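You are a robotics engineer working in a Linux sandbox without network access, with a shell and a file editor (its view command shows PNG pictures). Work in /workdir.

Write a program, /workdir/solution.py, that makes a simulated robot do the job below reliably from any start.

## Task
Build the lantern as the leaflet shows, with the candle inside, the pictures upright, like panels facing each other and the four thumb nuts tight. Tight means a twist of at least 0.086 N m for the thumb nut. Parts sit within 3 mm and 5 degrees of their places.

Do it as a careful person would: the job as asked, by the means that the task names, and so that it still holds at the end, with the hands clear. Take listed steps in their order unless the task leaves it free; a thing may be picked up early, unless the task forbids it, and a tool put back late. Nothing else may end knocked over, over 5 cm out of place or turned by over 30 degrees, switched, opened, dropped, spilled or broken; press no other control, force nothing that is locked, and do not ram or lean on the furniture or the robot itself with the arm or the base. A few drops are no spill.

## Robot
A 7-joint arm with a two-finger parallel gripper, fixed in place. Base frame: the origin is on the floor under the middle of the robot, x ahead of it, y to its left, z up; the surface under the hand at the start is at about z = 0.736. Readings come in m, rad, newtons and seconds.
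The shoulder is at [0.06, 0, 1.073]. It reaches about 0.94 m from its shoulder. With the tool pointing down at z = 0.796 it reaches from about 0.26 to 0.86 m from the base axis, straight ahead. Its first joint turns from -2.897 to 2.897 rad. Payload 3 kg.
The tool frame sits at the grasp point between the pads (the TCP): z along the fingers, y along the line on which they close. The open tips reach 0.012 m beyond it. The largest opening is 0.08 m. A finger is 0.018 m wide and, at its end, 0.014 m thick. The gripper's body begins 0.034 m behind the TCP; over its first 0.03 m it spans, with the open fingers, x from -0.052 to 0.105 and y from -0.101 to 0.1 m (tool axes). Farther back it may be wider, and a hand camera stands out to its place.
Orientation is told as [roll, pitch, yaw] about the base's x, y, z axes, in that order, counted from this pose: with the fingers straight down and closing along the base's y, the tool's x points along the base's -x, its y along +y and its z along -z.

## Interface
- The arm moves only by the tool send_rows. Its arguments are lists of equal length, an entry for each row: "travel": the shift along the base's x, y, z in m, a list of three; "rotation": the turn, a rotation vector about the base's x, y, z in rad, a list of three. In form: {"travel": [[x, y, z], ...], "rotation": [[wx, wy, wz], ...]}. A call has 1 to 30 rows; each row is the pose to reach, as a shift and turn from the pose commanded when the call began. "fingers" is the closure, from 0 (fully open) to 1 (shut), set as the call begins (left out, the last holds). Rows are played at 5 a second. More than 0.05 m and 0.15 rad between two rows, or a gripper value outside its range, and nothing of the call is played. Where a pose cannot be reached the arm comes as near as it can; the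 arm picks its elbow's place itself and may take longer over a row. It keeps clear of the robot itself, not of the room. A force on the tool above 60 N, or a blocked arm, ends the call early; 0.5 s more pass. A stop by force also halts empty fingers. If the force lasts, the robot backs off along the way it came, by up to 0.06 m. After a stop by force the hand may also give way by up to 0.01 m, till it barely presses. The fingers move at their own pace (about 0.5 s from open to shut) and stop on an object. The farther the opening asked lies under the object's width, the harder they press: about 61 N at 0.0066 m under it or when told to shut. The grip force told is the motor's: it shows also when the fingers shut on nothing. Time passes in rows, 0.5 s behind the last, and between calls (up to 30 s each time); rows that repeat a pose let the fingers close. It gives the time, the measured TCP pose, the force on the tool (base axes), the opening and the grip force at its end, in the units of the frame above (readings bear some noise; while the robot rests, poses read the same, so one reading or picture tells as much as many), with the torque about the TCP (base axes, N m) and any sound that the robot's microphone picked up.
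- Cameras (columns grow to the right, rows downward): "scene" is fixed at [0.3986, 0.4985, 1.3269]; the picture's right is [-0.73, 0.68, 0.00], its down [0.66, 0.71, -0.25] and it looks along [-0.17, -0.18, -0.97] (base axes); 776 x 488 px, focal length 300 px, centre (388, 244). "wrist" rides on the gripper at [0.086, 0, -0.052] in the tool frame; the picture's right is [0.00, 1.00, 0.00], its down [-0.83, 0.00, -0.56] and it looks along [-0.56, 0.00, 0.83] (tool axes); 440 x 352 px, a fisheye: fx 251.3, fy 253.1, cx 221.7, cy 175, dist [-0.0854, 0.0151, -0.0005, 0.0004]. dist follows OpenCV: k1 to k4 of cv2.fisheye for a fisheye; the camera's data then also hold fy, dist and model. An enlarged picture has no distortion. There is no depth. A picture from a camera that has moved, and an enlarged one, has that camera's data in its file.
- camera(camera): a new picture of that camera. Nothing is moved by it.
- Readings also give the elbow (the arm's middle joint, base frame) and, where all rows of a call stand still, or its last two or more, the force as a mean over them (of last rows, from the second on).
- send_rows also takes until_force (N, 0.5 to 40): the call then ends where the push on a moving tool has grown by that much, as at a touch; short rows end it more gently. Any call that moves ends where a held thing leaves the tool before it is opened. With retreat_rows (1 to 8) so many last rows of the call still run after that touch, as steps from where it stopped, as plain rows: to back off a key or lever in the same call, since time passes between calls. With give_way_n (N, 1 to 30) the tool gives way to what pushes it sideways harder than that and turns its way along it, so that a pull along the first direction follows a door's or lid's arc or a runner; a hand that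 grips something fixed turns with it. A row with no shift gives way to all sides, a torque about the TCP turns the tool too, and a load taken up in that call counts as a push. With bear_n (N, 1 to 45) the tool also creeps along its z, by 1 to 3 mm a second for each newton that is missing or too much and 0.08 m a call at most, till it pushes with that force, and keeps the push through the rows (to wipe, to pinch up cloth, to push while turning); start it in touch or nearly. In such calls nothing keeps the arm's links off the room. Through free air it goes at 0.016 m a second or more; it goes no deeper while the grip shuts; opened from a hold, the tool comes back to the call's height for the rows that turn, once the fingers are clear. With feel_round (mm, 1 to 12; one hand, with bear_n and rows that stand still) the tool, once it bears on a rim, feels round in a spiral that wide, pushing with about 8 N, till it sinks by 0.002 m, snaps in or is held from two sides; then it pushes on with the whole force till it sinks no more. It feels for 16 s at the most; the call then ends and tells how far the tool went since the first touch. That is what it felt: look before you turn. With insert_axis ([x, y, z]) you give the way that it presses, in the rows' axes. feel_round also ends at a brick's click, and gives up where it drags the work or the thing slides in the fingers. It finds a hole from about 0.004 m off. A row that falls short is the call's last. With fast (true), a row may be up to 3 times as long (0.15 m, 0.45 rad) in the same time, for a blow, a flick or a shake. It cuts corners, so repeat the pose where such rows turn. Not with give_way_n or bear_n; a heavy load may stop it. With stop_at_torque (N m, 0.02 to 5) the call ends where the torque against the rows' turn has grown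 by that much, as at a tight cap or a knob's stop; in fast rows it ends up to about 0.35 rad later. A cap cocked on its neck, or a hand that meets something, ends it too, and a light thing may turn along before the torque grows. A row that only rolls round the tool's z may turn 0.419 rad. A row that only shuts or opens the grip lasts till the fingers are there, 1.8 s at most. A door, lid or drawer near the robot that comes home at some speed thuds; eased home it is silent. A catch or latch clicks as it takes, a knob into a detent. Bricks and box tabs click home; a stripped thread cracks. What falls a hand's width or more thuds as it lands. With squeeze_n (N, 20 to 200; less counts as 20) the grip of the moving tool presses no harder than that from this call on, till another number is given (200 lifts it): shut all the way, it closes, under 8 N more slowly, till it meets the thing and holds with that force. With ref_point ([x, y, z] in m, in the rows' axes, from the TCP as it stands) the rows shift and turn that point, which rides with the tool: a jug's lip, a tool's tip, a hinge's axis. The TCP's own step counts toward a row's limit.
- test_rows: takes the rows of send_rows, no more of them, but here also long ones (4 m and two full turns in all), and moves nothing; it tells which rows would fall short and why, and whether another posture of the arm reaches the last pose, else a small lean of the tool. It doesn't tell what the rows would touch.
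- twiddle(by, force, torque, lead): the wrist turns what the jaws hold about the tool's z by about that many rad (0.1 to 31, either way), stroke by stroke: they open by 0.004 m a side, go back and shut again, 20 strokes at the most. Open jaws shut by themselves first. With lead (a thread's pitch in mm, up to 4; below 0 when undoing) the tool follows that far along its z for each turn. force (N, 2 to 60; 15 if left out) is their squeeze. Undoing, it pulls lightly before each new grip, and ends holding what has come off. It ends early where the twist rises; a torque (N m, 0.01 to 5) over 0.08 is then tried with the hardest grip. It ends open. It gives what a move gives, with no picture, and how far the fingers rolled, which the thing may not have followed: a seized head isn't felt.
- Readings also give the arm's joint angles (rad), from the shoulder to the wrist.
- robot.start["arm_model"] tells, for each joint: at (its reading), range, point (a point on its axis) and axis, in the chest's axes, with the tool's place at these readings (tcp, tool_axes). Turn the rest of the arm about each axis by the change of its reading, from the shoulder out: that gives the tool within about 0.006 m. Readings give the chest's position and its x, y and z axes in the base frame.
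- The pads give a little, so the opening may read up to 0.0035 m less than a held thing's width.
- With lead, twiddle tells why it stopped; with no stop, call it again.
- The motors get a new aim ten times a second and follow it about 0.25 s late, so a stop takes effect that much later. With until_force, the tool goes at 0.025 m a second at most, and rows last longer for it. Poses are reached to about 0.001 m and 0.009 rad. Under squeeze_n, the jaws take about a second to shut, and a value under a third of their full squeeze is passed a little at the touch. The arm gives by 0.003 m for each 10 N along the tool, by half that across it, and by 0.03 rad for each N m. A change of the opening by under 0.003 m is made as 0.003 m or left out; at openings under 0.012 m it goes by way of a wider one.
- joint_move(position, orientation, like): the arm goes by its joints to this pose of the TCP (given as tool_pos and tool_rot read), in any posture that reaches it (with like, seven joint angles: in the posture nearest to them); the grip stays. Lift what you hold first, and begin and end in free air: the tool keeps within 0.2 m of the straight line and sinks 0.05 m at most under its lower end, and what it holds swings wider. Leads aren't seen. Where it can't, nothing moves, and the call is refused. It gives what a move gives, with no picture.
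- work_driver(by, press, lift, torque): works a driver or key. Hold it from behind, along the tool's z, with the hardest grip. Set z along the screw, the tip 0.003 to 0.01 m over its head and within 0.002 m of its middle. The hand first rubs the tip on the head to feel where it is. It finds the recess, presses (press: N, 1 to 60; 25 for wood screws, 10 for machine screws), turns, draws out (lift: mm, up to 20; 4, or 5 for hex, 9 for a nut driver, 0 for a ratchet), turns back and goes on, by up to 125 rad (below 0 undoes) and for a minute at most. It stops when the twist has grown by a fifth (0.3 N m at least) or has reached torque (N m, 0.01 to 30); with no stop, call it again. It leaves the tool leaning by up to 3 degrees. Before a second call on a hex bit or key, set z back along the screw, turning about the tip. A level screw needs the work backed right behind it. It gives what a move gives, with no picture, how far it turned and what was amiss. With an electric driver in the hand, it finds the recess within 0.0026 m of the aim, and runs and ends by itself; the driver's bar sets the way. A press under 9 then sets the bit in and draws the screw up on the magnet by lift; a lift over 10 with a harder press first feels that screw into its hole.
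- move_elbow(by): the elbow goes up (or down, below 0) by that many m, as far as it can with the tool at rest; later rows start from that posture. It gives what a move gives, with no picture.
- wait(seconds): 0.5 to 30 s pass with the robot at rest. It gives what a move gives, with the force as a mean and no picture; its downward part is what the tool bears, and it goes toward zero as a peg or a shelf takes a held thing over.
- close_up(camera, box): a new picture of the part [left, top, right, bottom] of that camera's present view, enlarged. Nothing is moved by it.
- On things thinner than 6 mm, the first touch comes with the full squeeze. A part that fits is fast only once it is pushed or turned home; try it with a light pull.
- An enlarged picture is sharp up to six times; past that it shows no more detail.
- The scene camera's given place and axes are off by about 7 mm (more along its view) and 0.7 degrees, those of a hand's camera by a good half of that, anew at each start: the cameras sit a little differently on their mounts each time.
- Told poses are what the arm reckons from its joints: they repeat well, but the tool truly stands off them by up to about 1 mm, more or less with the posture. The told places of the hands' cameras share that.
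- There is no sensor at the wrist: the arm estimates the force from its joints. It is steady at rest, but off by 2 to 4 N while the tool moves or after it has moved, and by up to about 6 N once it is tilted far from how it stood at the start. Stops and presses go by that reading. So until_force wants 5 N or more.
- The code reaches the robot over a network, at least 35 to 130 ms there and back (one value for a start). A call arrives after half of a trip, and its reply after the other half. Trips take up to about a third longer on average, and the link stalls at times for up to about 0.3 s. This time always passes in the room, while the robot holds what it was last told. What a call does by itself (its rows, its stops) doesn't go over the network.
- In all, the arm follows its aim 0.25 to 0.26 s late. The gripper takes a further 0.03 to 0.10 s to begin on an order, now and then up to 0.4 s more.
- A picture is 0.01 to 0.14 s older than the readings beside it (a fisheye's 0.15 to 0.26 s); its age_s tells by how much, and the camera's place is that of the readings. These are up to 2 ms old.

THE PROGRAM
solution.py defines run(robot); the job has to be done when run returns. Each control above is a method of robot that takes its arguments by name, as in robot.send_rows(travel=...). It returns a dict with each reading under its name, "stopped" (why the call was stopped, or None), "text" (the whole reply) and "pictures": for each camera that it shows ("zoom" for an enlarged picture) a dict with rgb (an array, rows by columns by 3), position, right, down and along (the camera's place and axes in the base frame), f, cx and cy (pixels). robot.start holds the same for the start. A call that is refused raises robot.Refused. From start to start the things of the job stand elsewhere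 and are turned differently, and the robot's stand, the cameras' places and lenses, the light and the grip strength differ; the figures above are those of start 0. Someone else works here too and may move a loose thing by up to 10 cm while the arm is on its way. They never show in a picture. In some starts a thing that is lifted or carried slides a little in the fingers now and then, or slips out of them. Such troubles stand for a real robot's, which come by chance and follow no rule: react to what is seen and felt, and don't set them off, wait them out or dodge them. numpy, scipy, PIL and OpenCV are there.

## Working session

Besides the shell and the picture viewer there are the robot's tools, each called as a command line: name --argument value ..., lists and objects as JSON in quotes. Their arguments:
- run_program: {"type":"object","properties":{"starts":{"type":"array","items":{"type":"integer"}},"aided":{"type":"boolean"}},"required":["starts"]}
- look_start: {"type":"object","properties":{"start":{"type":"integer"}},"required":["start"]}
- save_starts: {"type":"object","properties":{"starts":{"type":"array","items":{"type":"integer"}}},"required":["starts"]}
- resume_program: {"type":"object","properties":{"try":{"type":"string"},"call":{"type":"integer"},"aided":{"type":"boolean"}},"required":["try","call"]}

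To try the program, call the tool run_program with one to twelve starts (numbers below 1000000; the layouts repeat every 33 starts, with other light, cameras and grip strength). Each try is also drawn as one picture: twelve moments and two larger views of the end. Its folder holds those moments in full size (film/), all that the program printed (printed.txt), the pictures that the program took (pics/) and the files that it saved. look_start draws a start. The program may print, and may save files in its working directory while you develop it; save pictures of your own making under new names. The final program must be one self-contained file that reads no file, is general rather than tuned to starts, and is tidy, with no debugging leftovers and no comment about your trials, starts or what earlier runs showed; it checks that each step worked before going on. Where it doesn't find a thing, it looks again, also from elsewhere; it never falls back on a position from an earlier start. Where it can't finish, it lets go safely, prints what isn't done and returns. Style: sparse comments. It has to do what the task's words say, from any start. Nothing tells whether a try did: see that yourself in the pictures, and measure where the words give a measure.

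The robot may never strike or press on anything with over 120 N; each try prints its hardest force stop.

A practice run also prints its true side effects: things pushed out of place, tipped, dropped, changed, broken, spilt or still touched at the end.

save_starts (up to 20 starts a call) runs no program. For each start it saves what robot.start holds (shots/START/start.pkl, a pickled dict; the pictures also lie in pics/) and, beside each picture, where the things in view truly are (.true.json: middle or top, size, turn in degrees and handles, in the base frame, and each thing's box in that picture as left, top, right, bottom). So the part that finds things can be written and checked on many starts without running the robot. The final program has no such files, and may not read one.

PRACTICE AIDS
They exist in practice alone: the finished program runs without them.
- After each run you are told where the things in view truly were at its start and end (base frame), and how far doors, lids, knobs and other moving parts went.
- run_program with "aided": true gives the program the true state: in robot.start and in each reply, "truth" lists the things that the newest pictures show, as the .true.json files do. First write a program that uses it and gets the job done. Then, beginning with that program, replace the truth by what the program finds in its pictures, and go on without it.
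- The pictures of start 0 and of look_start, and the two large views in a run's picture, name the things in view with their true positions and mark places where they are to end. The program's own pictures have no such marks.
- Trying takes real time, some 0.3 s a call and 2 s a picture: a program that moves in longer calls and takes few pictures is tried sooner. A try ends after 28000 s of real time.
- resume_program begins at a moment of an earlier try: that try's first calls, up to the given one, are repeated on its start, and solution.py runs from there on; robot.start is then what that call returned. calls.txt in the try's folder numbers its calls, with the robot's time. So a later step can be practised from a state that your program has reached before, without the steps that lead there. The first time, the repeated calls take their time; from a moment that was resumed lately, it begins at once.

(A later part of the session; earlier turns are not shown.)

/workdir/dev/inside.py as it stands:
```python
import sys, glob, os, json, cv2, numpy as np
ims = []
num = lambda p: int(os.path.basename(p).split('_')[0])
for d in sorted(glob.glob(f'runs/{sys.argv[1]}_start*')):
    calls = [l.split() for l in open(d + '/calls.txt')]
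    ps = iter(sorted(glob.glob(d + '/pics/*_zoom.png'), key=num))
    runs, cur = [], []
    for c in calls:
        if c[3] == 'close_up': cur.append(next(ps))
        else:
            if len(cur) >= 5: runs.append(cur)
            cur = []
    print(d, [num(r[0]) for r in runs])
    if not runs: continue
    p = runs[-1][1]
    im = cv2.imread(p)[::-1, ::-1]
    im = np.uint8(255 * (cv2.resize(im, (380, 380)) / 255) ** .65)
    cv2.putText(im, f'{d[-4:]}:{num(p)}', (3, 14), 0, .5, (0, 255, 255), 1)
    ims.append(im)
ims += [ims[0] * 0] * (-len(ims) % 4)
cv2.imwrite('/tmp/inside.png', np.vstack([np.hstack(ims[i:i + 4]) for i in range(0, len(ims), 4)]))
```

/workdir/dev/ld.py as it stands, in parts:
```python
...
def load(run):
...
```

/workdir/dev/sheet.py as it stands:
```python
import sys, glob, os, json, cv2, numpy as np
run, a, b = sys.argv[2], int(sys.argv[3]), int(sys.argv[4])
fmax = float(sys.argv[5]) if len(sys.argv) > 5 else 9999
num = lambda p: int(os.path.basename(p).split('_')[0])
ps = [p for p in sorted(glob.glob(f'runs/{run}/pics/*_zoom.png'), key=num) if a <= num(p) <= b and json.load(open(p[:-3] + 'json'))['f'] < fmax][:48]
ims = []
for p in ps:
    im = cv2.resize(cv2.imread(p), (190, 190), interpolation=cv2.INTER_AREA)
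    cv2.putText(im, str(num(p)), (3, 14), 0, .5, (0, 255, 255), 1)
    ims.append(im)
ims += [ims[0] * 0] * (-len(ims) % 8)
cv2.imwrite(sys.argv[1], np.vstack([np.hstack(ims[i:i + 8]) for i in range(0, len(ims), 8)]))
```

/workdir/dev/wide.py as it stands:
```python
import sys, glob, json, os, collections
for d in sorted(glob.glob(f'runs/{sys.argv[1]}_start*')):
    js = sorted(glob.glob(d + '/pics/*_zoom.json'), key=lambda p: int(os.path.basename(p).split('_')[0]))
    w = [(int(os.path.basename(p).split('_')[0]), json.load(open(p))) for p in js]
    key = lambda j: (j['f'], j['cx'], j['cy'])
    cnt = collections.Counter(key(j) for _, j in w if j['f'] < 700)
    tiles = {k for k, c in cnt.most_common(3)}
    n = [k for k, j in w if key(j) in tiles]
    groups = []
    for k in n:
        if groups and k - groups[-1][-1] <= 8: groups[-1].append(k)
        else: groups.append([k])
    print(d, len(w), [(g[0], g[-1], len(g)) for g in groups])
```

View /workdir/runs/058_start2020/film.png

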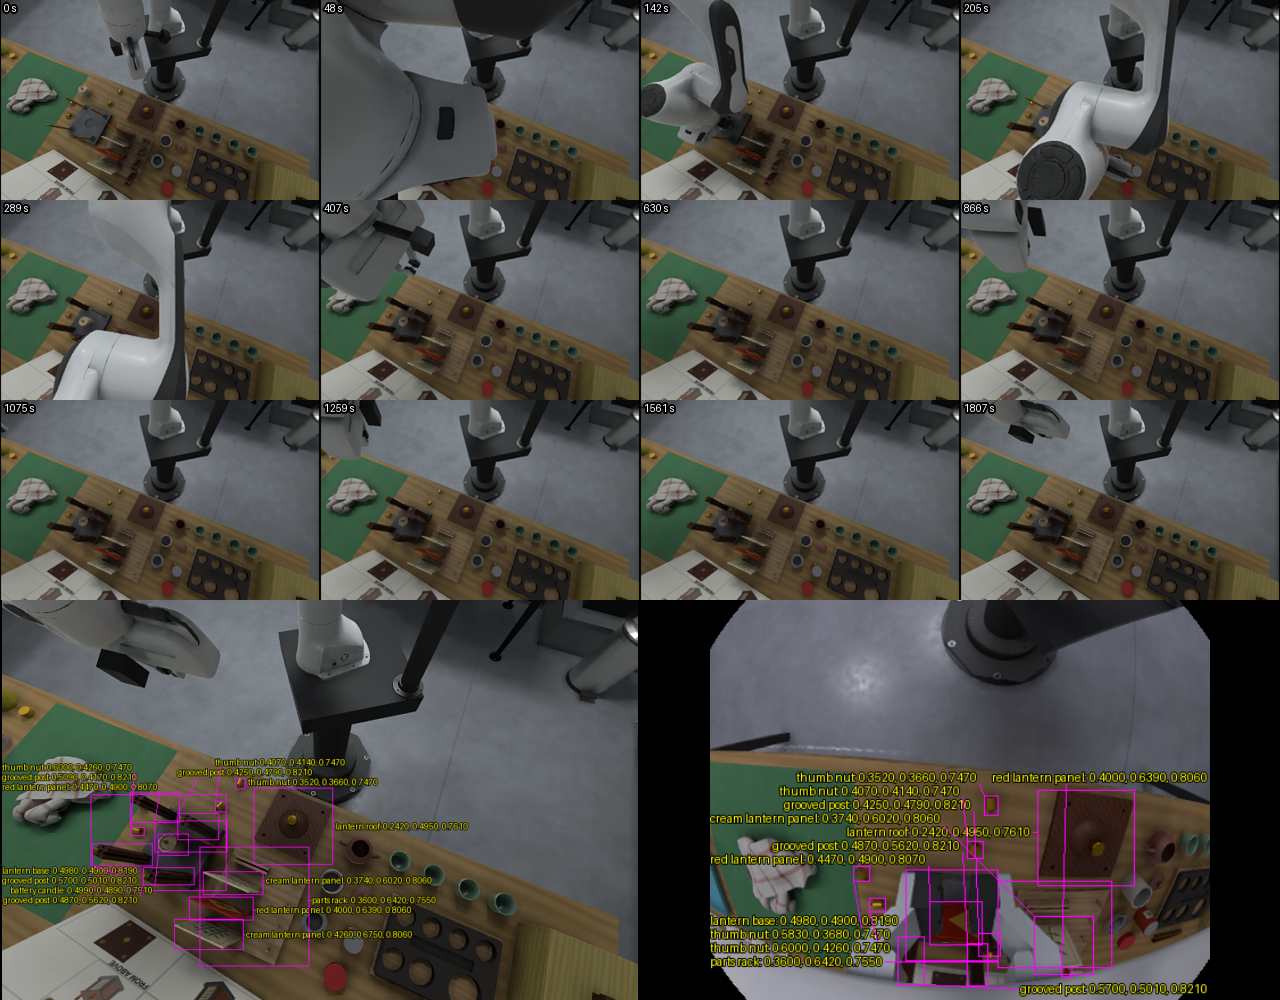

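```bash
cd /workdir; timeout 100 python3 dev/wide.py 058; python3 dev/inside.py 058
```

```text
runs/058_start2010 527 [(19, 46, 18), (674, 697, 18), (1002, 1025, 18)]
runs/058_start2011 407 [(19, 46, 18)]
runs/058_start2012 412 [(19, 45, 18), (114, 140, 18)]
runs/058_start2013 424 [(19, 45, 18)]
runs/058_start2014 382 [(19, 46, 18)]
runs/058_start2015 445 [(19, 45, 18), (374, 398, 18)]
runs/058_start2016 410 [(20, 46, 18)]
runs/058_start2017 393 [(19, 46, 18)]
runs/058_start2018 381 [(19, 45, 18), (391, 415, 18)]
runs/058_start2019 422 [(19, 46, 18)]
runs/058_start2020 486 [(19, 46, 18), (247, 272, 18), (308, 332, 18), (344, 368, 18), (395, 446, 36), (483, 506, 18), (518, 542, 18), (576, 599, 18), (626, 677, 36), (712, 736, 18), (747, 770, 18), (804, 827, 18), (861, 911, 36)]
runs/058_start2010 [545, 577, 609, 641]
runs/058_start2011 [390, 433, 470, 510]
runs/058_start2012 [351, 396, 436, 478]
runs/058_start2013 [357, 395, 432, 462]
runs/058_start2014 [343, 375, 410, 448]
runs/058_start2015 [448, 483, 525, 568]
runs/058_start2016 [321, 354, 388, 425]
runs/058_start2017 [398, 432, 473, 508]
runs/058_start2018 [241, 273, 313, 357]
runs/058_start2019 [458, 488, 524, 568]
runs/058_start2020 []
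```

View /tmp/inside.png

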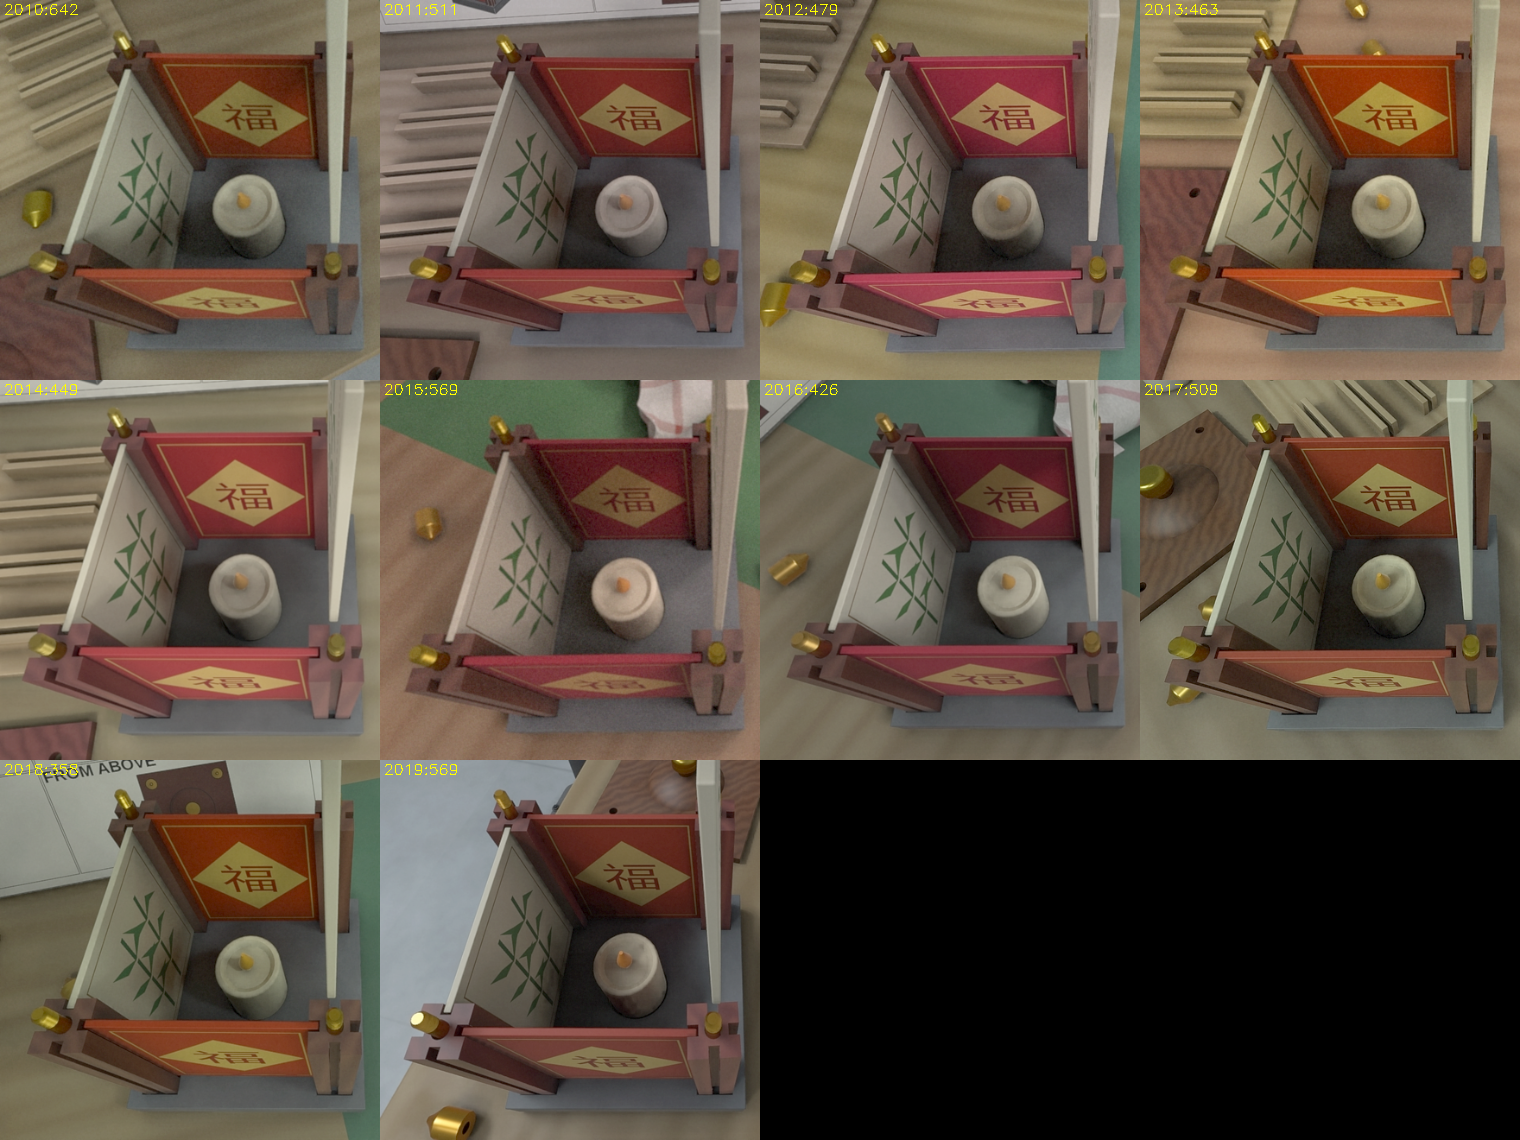

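```bash
cd /workdir && python3 dev/sheet.py /tmp/s1.png 058_start2020 222 300
```

```text
(no output)
```

View /tmp/s1.png

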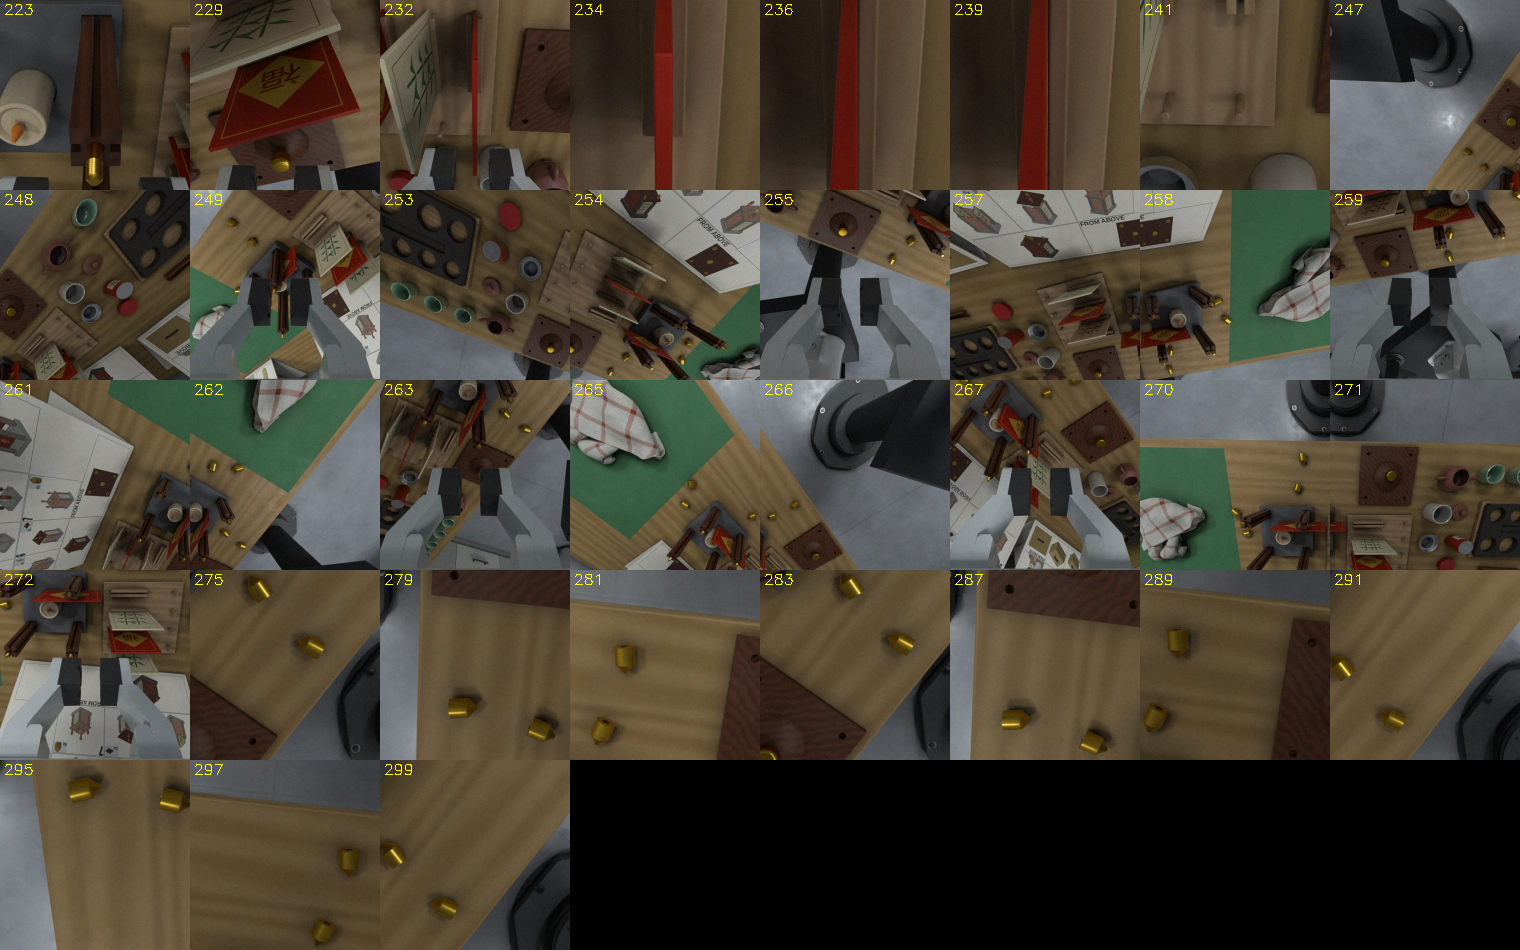

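```bash
cd /workdir && cat src/50_hand.py
```

```text
# ---------------------------------------------------------------- picking and placing

TURNS = np.arange(24) * np.pi / 12
SLANTS, SKEWS = np.arange(-4, 5) * 0.19, np.arange(-3, 4) * 0.33
GRIP_HEIGHT = {POST: POST_LENGTH - 0.008, PANEL: PANEL_HEIGHT - 0.009, ROOF: 0.036, CANDLE: 0.039, NUT: 0.0145,
               BASE: 0.148, LANTERN: POST_TOP + 0.036}
SIDE_GRIP = {POST: POST_LENGTH - 0.02, CANDLE: 0.03, NUT: 0.013}
WIDTH = {POST: 0.02, PANEL: 0.003, ROOF: 0.023, CANDLE: 0.038, NUT: 0.017, BASE: 0.006, LANTERN: 0.023}
SLACK, FINGER_WIDTH, AWKWARD, BUMP = 0.014, 0.018, 1.4, 15
TCP = np.zeros((1, 3))


def span(shape, grip):
    """How far the jaws must be apart to go round a thing."""
    if shape is NUT:
        return 2 * np.abs(grip.into(shape.corners)[:, 1]).max()
    skew = np.arcsin(abs(grip.R[2, 1]))
    return WIDTH[shape] / np.cos(skew) + FINGER_WIDTH * np.tan(skew)


def grip_at(point, yaw, tilt):
    return tool_pose(point, yaw, heading(yaw + QUARTER) * tilt)


def top_grips(shape, most_tilt):
    """Tool poses in the frame of a standing thing, each with a cost."""
    yaws = {POST: TURNS[::6], PANEL: TURNS[::12], ROOF: TURNS[::6], LANTERN: TURNS[::6]}.get(shape, TURNS)
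    tilts = np.arange(-most_tilt, most_tilt + 0.01, 0.1)
    return [(grip_at(UP * GRIP_HEIGHT[shape], yaw, tilt), 2 * abs(tilt)) for yaw in yaws for tilt in tilts]


def side_grips(shape, slants, skews=(0,), shifts=(0,)):
    """Grips of a lying thing; with a positive slant and no skew the hand comes from over its top end."""
    grips, lying = [], on_its_side(shape)
    for side, slant, skew, shift in grid([1, -1], slants, skews, shifts):
        along = SIDE_GRIP[shape] + 0.007 * np.sin(slant) * (skew == 0) + shift
        tool = grip_at(lying.out(UP * along), bearing(side * lying.axis) + skew, side * slant)
        lowest = 0.012 * np.cos(slant) + FINGER_WIDTH / 2 * abs(np.sin(slant)) + 0.002
        cost = 0.3 * (skew != 0) + 0.5 * abs(np.sin(2 * skew))
        grip = lying.inv() @ tool.at_height(max(tool.p[2], lowest))
        in_hand = grip.into(shape.points)
        if in_hand[:, 2].min() > -0.032 and norm(in_hand - MOUNT.p).min() > 0.035:
            grips.append((grip, cost))
    return grips


def any_grips(thing):
    if thing.standing:
        return top_grips(thing.shape, 0.6)
    if thing.shape is POST:
        return side_grips(POST, SLANTS, SKEWS, [0, -0.0425, -0.085])
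    return side_grips(thing.shape, SLANTS, TURNS[:12] if thing.shape is NUT else SKEWS[1:-1])


def strain(room, tool, opening, rise=0.04, daring=0.0):
    """How awkward a tool pose is; infinite if the arm cannot take it and go up from there."""
    cost = effort(tool)
    if cost == np.inf:
        return cost
    clearance = room.clearance(tool, opening)
    brushing = room.brushing(tool, opening) if daring and clearance == 0 else 1
    if clearance < MARGINS[0] and brushing > daring:
        return np.inf
    tightness = 0.004 / clearance if clearance else 5 + 30 * brushing
    return tightness + max(cost, effort(tool.raised(rise))) + 0.3 * (np.pi - tool.tilt) ** 2


def least_strain(room, shape, pose, grips):
    return min(cost + strain(room, pose @ grip, span(shape, grip) + SLACK) for grip, cost in grips)


def handier_end(room, post):
    """Either end of a lying post can count as its top."""
    ends = post.pose, post.pose.turned(UP * np.pi, post.middle)
    return min(ends, key=lambda pose: least_strain(room, POST, pose, side_grips(POST, SLANTS[6:])))


def hemmed_in(room, thing):
    covered = room.chart.read(room.layers[2], thing.corners).max() > thing.pose.p[2] + 0.02
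    return covered or least_strain(room, thing.shape, thing.pose, any_grips(thing)) > AWKWARD


class Hand:
    def __init__(self, arm, scene):
        self.arm, self.scene = arm, scene
        self.held, self.grip, self.way_back = None, None, None
        self.doubts, self.dead_ends, self.dice = 0, 0, np.random.default_rng(0)

    def travel(self, goal):
        """Goes up and across, no higher than it must, then feels its way down to the goal."""
        arm, start = self.arm, self.arm.aim
        if norm((goal.p - start.p)[:2]) < 0.006 and norm(turn_of(goal.R @ start.R.T)) < 0.05:
            return arm.glide(goal, until_force=BUMP)
        room, margin, path = self.scene.room(self.held), 0.014 if self.held else 0.034, between(start, goal, 0.02)
        load = self.grip.out(np.vstack([self.held.shape.points, self.held.shape.corners])) if self.held else TCP
        z, ceiling = max(start.p[2], goal.p[2], room.z + 0.05), room.z + 0.36
        while z < ceiling and any(room.clearance(pose.at_height(z), arm.opening, load) < margin for pose in path):
            z += 0.01
        arm.glide(start.at_height(z), goal.at_height(z))
        if posture(goal)[0].p[2] < room.z + 0.3:
            arm.square_elbow()
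        arm.glide(goal, until_force=BUMP)
        arm.raise_elbow()

    def plan(self, thing, grips, goals, rise=0.04, then=()):
        """The best grip of a thing and the best of its goals, where one of the later grips should work."""
        room, opening = self.scene.room(thing), WIDTH[thing.shape] + SLACK
        if thing is self.held:
            picks, leeway = [(0, self.grip.inv())], 0.005
        else:
            daring, leeway = 0.1 * max(0, self.dead_ends - 1), 0
            picks = [(strain(room, thing.pose @ grip, span(thing.shape, grip) + SLACK, daring=daring)
                      + cost + self.doubts * self.dice.random() / 4, grip) for grip, cost in grips]
        later = self.scene.later_room(thing) if then else None
        outlook = cache(lambda goal: min(5, least_strain(later, thing.shape, goal, then)) if then else 0)
        goals, least, best = sorted(goals, key=lambda g: g[1]), np.inf, None
        for pick, grip in sorted(picks, key=lambda p: p[0])[:24]:
            for goal, cost in goals:
                if pick + cost + 0.15 >= least:
                    break
                total = pick + cost + strain(room, goal.raised(leeway) @ grip, opening - 0.004, rise)
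                if total < least and total + outlook(goal) < least:
                    least, best = total + outlook(goal), (grip, goal)
        return best

    def take(self, thing, grip):
        arm, shape = self.arm, thing.shape
        arm.open_to(span(shape, grip) + SLACK)
        over, views = (thing.pose @ grip).raised(0.04), []
        sideways = min((over.raised(0.01).turned(UP * yaw) for yaw in (1.2, -1.2)), key=effort)
        for tool in [sideways] * (shape is PANEL) + [over]:
            self.travel(tool)
            views.append(arm.look(thing.corners))
        free = sliding(shape, thing.pose, 0.006)
        pose, share = fit(shape, thing.pose, views, free, self.scene.shapes(thing), shape.middle)
        if share < STILL_THERE:
            raise Trouble(f"the {thing.name} is not where it was")
        self.scene.move(thing, pose)
        arm.align((pose @ grip).raised(0.032))
        if arm.lower((pose @ grip).p[2]) > 0.002:
            raise Trouble(f"the hand met something at the {thing.name}")
        arm.shut(40 if shape is CANDLE else 200)
        if not WIDTH[shape] - 0.002 < arm.opening < span(shape, grip) + 0.004:
            raise Trouble(f"the fingers missed the {thing.name}")
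        self.held, self.way_back, thing.host, tool = thing, (grip, pose), None, arm.locate()
        if not thing.standing and arm.opening < WIDTH[shape] + 0.002:
            pose = pose.turned(UP * wrap(bearing(tool.R[:, 1]) + QUARTER - bearing(pose.axis), np.pi), tool.p)
        self.grip = tool.inv() @ pose

    def sense_grip(self):
        """Measures how the held thing sits, allowing for a slide in the fingers."""
        arm, shape = self.arm, self.held.shape
        views, pivot = [arm.look((arm.tool @ self.grip).out(shape.corners), 0.012).in_hand()], self.grip.into(TCP[0])
        rocking = np.array([0.015, 0.004 if shape is PANEL else 0.03, 0.03]) * (shape not in (NUT, CANDLE))
        play = 0.0007 if shape is PANEL else 0.002
        grip, share = fit(shape, self.grip, views, freedoms(play, 0.001, play, *rocking), pivot=pivot, step=0.0008)
        wide = freedoms(0.008 * (shape is not PANEL), 0.001, 0.012, 0, 0.25)
        if shape is NUT:
            wide = np.vstack([freedoms(0.004, 0.002, 0.005), turning(grip.R.T[:2], 0.5)])
        slid = fit(shape, grip, views, wide, pivot=pivot, tries=8)[0]
        narrow = freedoms(play / 2, 0.001, play / 2, *rocking)
        slid, slid_share = fit(shape, slid, views, narrow, pivot=pivot, step=0.0008)
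        if max(share, slid_share) < STILL_THERE:
            raise Trouble(f"the {self.held.name} slipped")
        self.grip = slid if slid_share > share + 0.06 else grip
        self.scene.move(self.held, arm.tool @ self.grip)

    def lift(self, height):
        self.arm.glide(self.arm.aim.raised(height), step=0.015)

    def let_go(self):
        self.arm.open_to(self.arm.opening + SLACK - 0.004)
        self.held = None

    def drag(self, step):
        """Bears part of the held thing's weight, slides it, comes free of it and tells how far it went."""
        arm, start = self.arm, self.arm.tool.p
        arm.move(arm.aim.raised(0.001 if self.held.shape is BASE else 0.004), rest=2)
        arm.move(arm.aim.shifted(step), rest=4, until_force=BUMP)
        self.let_go()
        for _ in range(3):
            self.lift(0.04)
            if arm.reply["contact_force"][2] > -8:
                return (arm.tool.p - start) * [1, 1, 0]
            self.lift(-0.04)
            arm.wiggle(0.004)
        raise Trouble("the base hangs on a finger")

    def slide_in(self, goal, gates):
        """Lowers the held part to its goal, past each height where it can catch, and tells how far it stays short."""
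        arm, tool = self.arm, goal @ self.grip.inv()
        arm.align(tool.raised(gates[0] + 0.005), self.grip.p, 0.0005)
        for height, limit in [(gate - 0.0022, 0.001) for gate in gates] + [(-0.0005, 0.0028)]:
            radii = [0.0035, 0.0025, 0.0015]
            while arm.lower(tool.p[2] + height) > limit:
                if not radii:
                    return arm.tool.p[2] - tool.p[2]
                arm.wiggle(radii.pop())
        return 0

    def landing(self, grip, goal):
        """The tool pose that puts the held thing at its goal, or askew there if it has turned out of that grip."""
        tool, corners = goal @ self.grip.inv(), self.held.shape.corners
        if strain(self.scene.room(self.held), tool.raised(0.005), self.arm.opening) == np.inf:
            tool = goal @ grip
        return tool.raised(max(0, goal.out(corners)[:, 2].min() - (tool @ self.grip).out(corners)[:, 2].min()))

    def set_down(self, grip, goal):
        arm, thing = self.arm, self.held
        self.travel(self.landing(grip, goal).raised(0.02))
        if arm.tool.out(MOUNT.p)[2] > goal.p[2] + 0.02:
            with contextlib.suppress(Trouble):
                self.sense_grip()
        tool = self.landing(grip, goal)
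        arm.glide(tool.raised(0.01), until_force=BUMP)
        arm.lower(tool.p[2] - 0.001, BUMP, 0.002)
        self.let_go()
        self.scene.move(thing, goal)
        self.lift(0.04)

    def put_away(self):
        """Frees the hand: a thing goes back where it came from, or else onto a free spot."""
        thing, origin = self.held, self.way_back[1]
        if thing.shape is PANEL:
            slot = upright(origin.out(UP * SLOT / 2), origin.yaw).raised(-SLOT / 2)
            self.travel((slot @ self.grip.inv()).raised(SLOT + 0.02))
            if self.slide_in(slot, [SLOT]) > SLOT / 2:
                raise Trouble("the panel does not go into the rack")
            self.let_go()
            thing.pose, thing.host = origin, self.scene.rack
            self.lift(0.04)
        elif thing.shape is POST or thing.stray and not self.plan(thing, [], [(origin, 0)]):
            self.set_down(*(self.plan_move([thing])[1] or self.way_back))
        else:
            self.set_down(*self.way_back)

    def plan_standing(self, thing):
        shape = thing.shape
        goals = [(upright(place, yaw), cost) for place, cost in self.scene.stands(thing) for yaw in TURNS]
        grips = any_grips(thing) if thing.standing else side_grips(shape, SLANTS[4:])
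        then = top_grips(shape, 0.1)[::4] if shape is CANDLE else top_grips(shape, 0)
        return self.plan(thing, grips, goals, then=then)

    def plan_lying(self, thing):
        if thing.standing and thing is not self.held:
            return None
        lying, spots = on_its_side(thing.shape), self.scene.free_spots(thing)
        goals = [(upright(place, yaw) @ lying, cost) for place, cost in spots for yaw in TURNS[::2]]
        return self.plan(thing, any_grips(thing), goals, then=side_grips(thing.shape, SLANTS[6:8]))

    def plan_move(self, things):
        for planner, thing in itertools.product([self.plan_standing, self.plan_lying], things):
            plan = planner(thing)
            if plan:
                return thing, plan
        return None, None

    def move_one(self, things):
        """Stands one of these things in the open or else lays it there, and tells which."""
        thing, plan = self.plan_move(things)
        if thing:
            self.take(thing, plan[0])
            self.lift(0.03)
            self.sense_grip()
            askew = norm(turn_of(self.grip.R @ plan[0].R))
            if askew > 0.08:
                would_topple = askew > 0.3 > plan[1].tilt
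                plan = self.plan_move([thing])[1] or (self.way_back if would_topple else plan)
            self.set_down(*plan)
        return thing

    def take_one(self, things, goals, rise):
        """Takes one of some like things in a grip that suits one of the goals, and tells which goal."""
        grips = top_grips(things[0].shape, 0 if things[0].shape is NUT else 0.4)
        movable = [thing for thing in things if thing.shape in SIDE_GRIP]
        for _ in range(5):
            stood = [thing for thing in things if thing.standing]
            for thing in stood:
                plan = self.plan(thing, grips, [(goal, 0) for goal in goals], rise)
                if plan:
                    self.take(thing, plan[0])
                    return plan[1]
            moved = self.move_one(movable)
            if not moved:
                break
            if moved in stood:
                movable = []
        self.dead_ends += 1
        raise Trouble(f"there is no way to take a {things[0].name}")
```

```bash
cd /workdir && cat > dev/callof.py <<'E'
import sys, glob, os, json
d = 'runs/' + sys.argv[1]; a, b = int(sys.argv[2]), int(sys.argv[3])
num = lambda p: int(os.path.basename(p).split('_')[0])
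ps = iter(sorted(glob.glob(d + '/pics/*_zoom.json'), key=num)); last = 0
for l in open(d + '/calls.txt'):
    extra = ''
    if 'close_up' in l:
        p = next(ps); last = num(p); extra = f"pic {last} {json.load(open(p))['position']}"
    if a <= last <= b: print(l.strip(), extra)
E
python3 dev/callof.py 058_start2020 229 247
cat > solution.py <<'E'
def run(robot):
    print(robot.start.get("stopped"))
    print(robot.start["text"][:1200])
E
```

```text
201 331.6 s close_up pic 229 [0.4201, 0.6108, 0.9591]
202 336.2 s send_rows 
203 338.0 s send_rows 
204 338.0 s close_up pic 232 [0.4167, 0.5137, 0.9492]
205 339.7 s send_rows 
206 339.8 s close_up pic 234 [0.4168, 0.5138, 0.9414]
207 342.2 s send_rows 
208 342.2 s close_up pic 236 [0.4172, 0.5135, 0.9095]
209 344.2 s send_rows 
210 344.2 s close_up pic 239 [0.4172, 0.5135, 0.9095]
211 346.0 s send_rows 
212 346.1 s close_up pic 241 [0.4167, 0.5129, 1.064]
213 347.6 s send_rows 
214 349.0 s send_rows 
215 350.9 s send_rows 
216 357.5 s send_rows 
217 358.9 s send_rows 
218 358.9 s close_up pic 247 [0.129, 0.485, 1.1682]
```

resume_program --try "058_start2020" --call 211

```text
start 2020: the program ran to its end; ended at 346 s after 0 calls; force stops 0; side effects: none; picture: runs/059_start2020/film.png
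truly, at the start (base frame, m): lantern base middle [0.498, 0.49, 0.819], turned -36.0 degrees; battery candle middle [0.508, 0.328, 0.771], turned -54.0 degrees; lantern roof middle [0.242, 0.495, 0.761], turned 143.0 degrees; grooved post middle [0.266, 0.627, 0.809], turned -35.0 degrees; red lantern panel middle [0.349, 0.566, 0.806], turned -35.0 degrees; grooved post middle [0.292, 0.663, 0.809], turned -35.0 degrees; cream lantern panel middle [0.375, 0.602, 0.806], turned -35.0 degrees; grooved post middle [0.318, 0.7, 0.809], turned -35.0 degrees; red lantern panel middle [0.401, 0.639, 0.806], turned -35.0 degrees; grooved post middle [0.344, 0.737, 0.809], turned -35.0 degrees; cream lantern panel middle [0.427, 0.676, 0.806], turned -35.0 degrees; thumb nut middle [0.407, 0.414, 0.747], turned 36.0 degrees; thumb nut middle [0.583, 0.368, 0.747], turned 98.0 degrees; thumb nut middle [0.352, 0.366, 0.747], turned 62.0 degrees; thumb nut middle [0.6, 0.426, 0.747], turned -22.0 degrees; clay teapot middle [0.114, 0.592, 0.761], turned -36.0 degrees
truly, at the end (base frame, m): lantern base middle [0.498, 0.49, 0.819], turned -36.0 degrees; battery candle middle [0.499, 0.489, 0.791], turned 44.0 degrees; lantern roof middle [0.242, 0.495, 0.761], turned 143.0 degrees; grooved post middle [0.57, 0.501, 0.821], turned 54.0 degrees; red lantern panel middle [0.447, 0.49, 0.807], turned 55.0 degrees; grooved post middle [0.487, 0.562, 0.821], turned 54.0 degrees; cream lantern panel middle [0.374, 0.602, 0.806], turned -35.0 degrees; grooved post middle [0.509, 0.417, 0.821], turned 54.0 degrees; red lantern panel middle [0.4, 0.639, 0.806], turned -35.0 degrees; grooved post middle [0.425, 0.479, 0.821], turned -126.0 degrees; cream lantern panel middle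 [0.426, 0.675, 0.806], turned -35.0 degrees; thumb nut middle [0.407, 0.414, 0.747], turned 36.0 degrees; thumb nut middle [0.352, 0.366, 0.747], turned 62.0 degrees; thumb nut middle [0.6, 0.426, 0.747], turned -22.0 degrees; parts rack middle [0.36, 0.642, 0.755], turned -35.0 degrees; small pitcher middle [0.189, 0.642, 0.766], turned -36.0 degrees
stopped in row 6: the held thing left the tool; the commanded pose is now the measured one
time: 346.0
tool_pos: [0.3472, 0.5635, 1.0113]
tool_rot: [-0.028, 0.002, 2.527]
contact_force: [-1.6, 0.5, 1.0]
ft_torque: [0.09, 0.03, -0.15]
grip_width: 0.0
finger_force: 49.9
joint angles: [1.354, 0.304, -0.278, 1.841, 0.093, 0.981, -1.487]
elbow: [0.1192, 0.162, 1.3511]
joints allow a turn about the tool's z of: [4.014, -2.269]
chest position: [0.0001, 0.0, 1.073]
chest axes: [[1.0, 0.0, 0.0], [0.0, 1.0, 0.0001], [0.0, -0.0001, 1.0]]
stopped in row 6: the held thing left the tool; the commanded pose is now the measured one
```

```bash
cd /workdir && cp dev/solution_057.py solution.py && cmp solution.py runs/058_start2020/solution.py && echo restored
```

```text
restored
```

```bash
cd /workdir && cmp solution.py dev/solution_057.py && echo same && wc -l solution.py && ls runs | tail -4
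```

```text
same
2006 solution.py
058_start2018
058_start2019
058_start2020
059_start2020
```

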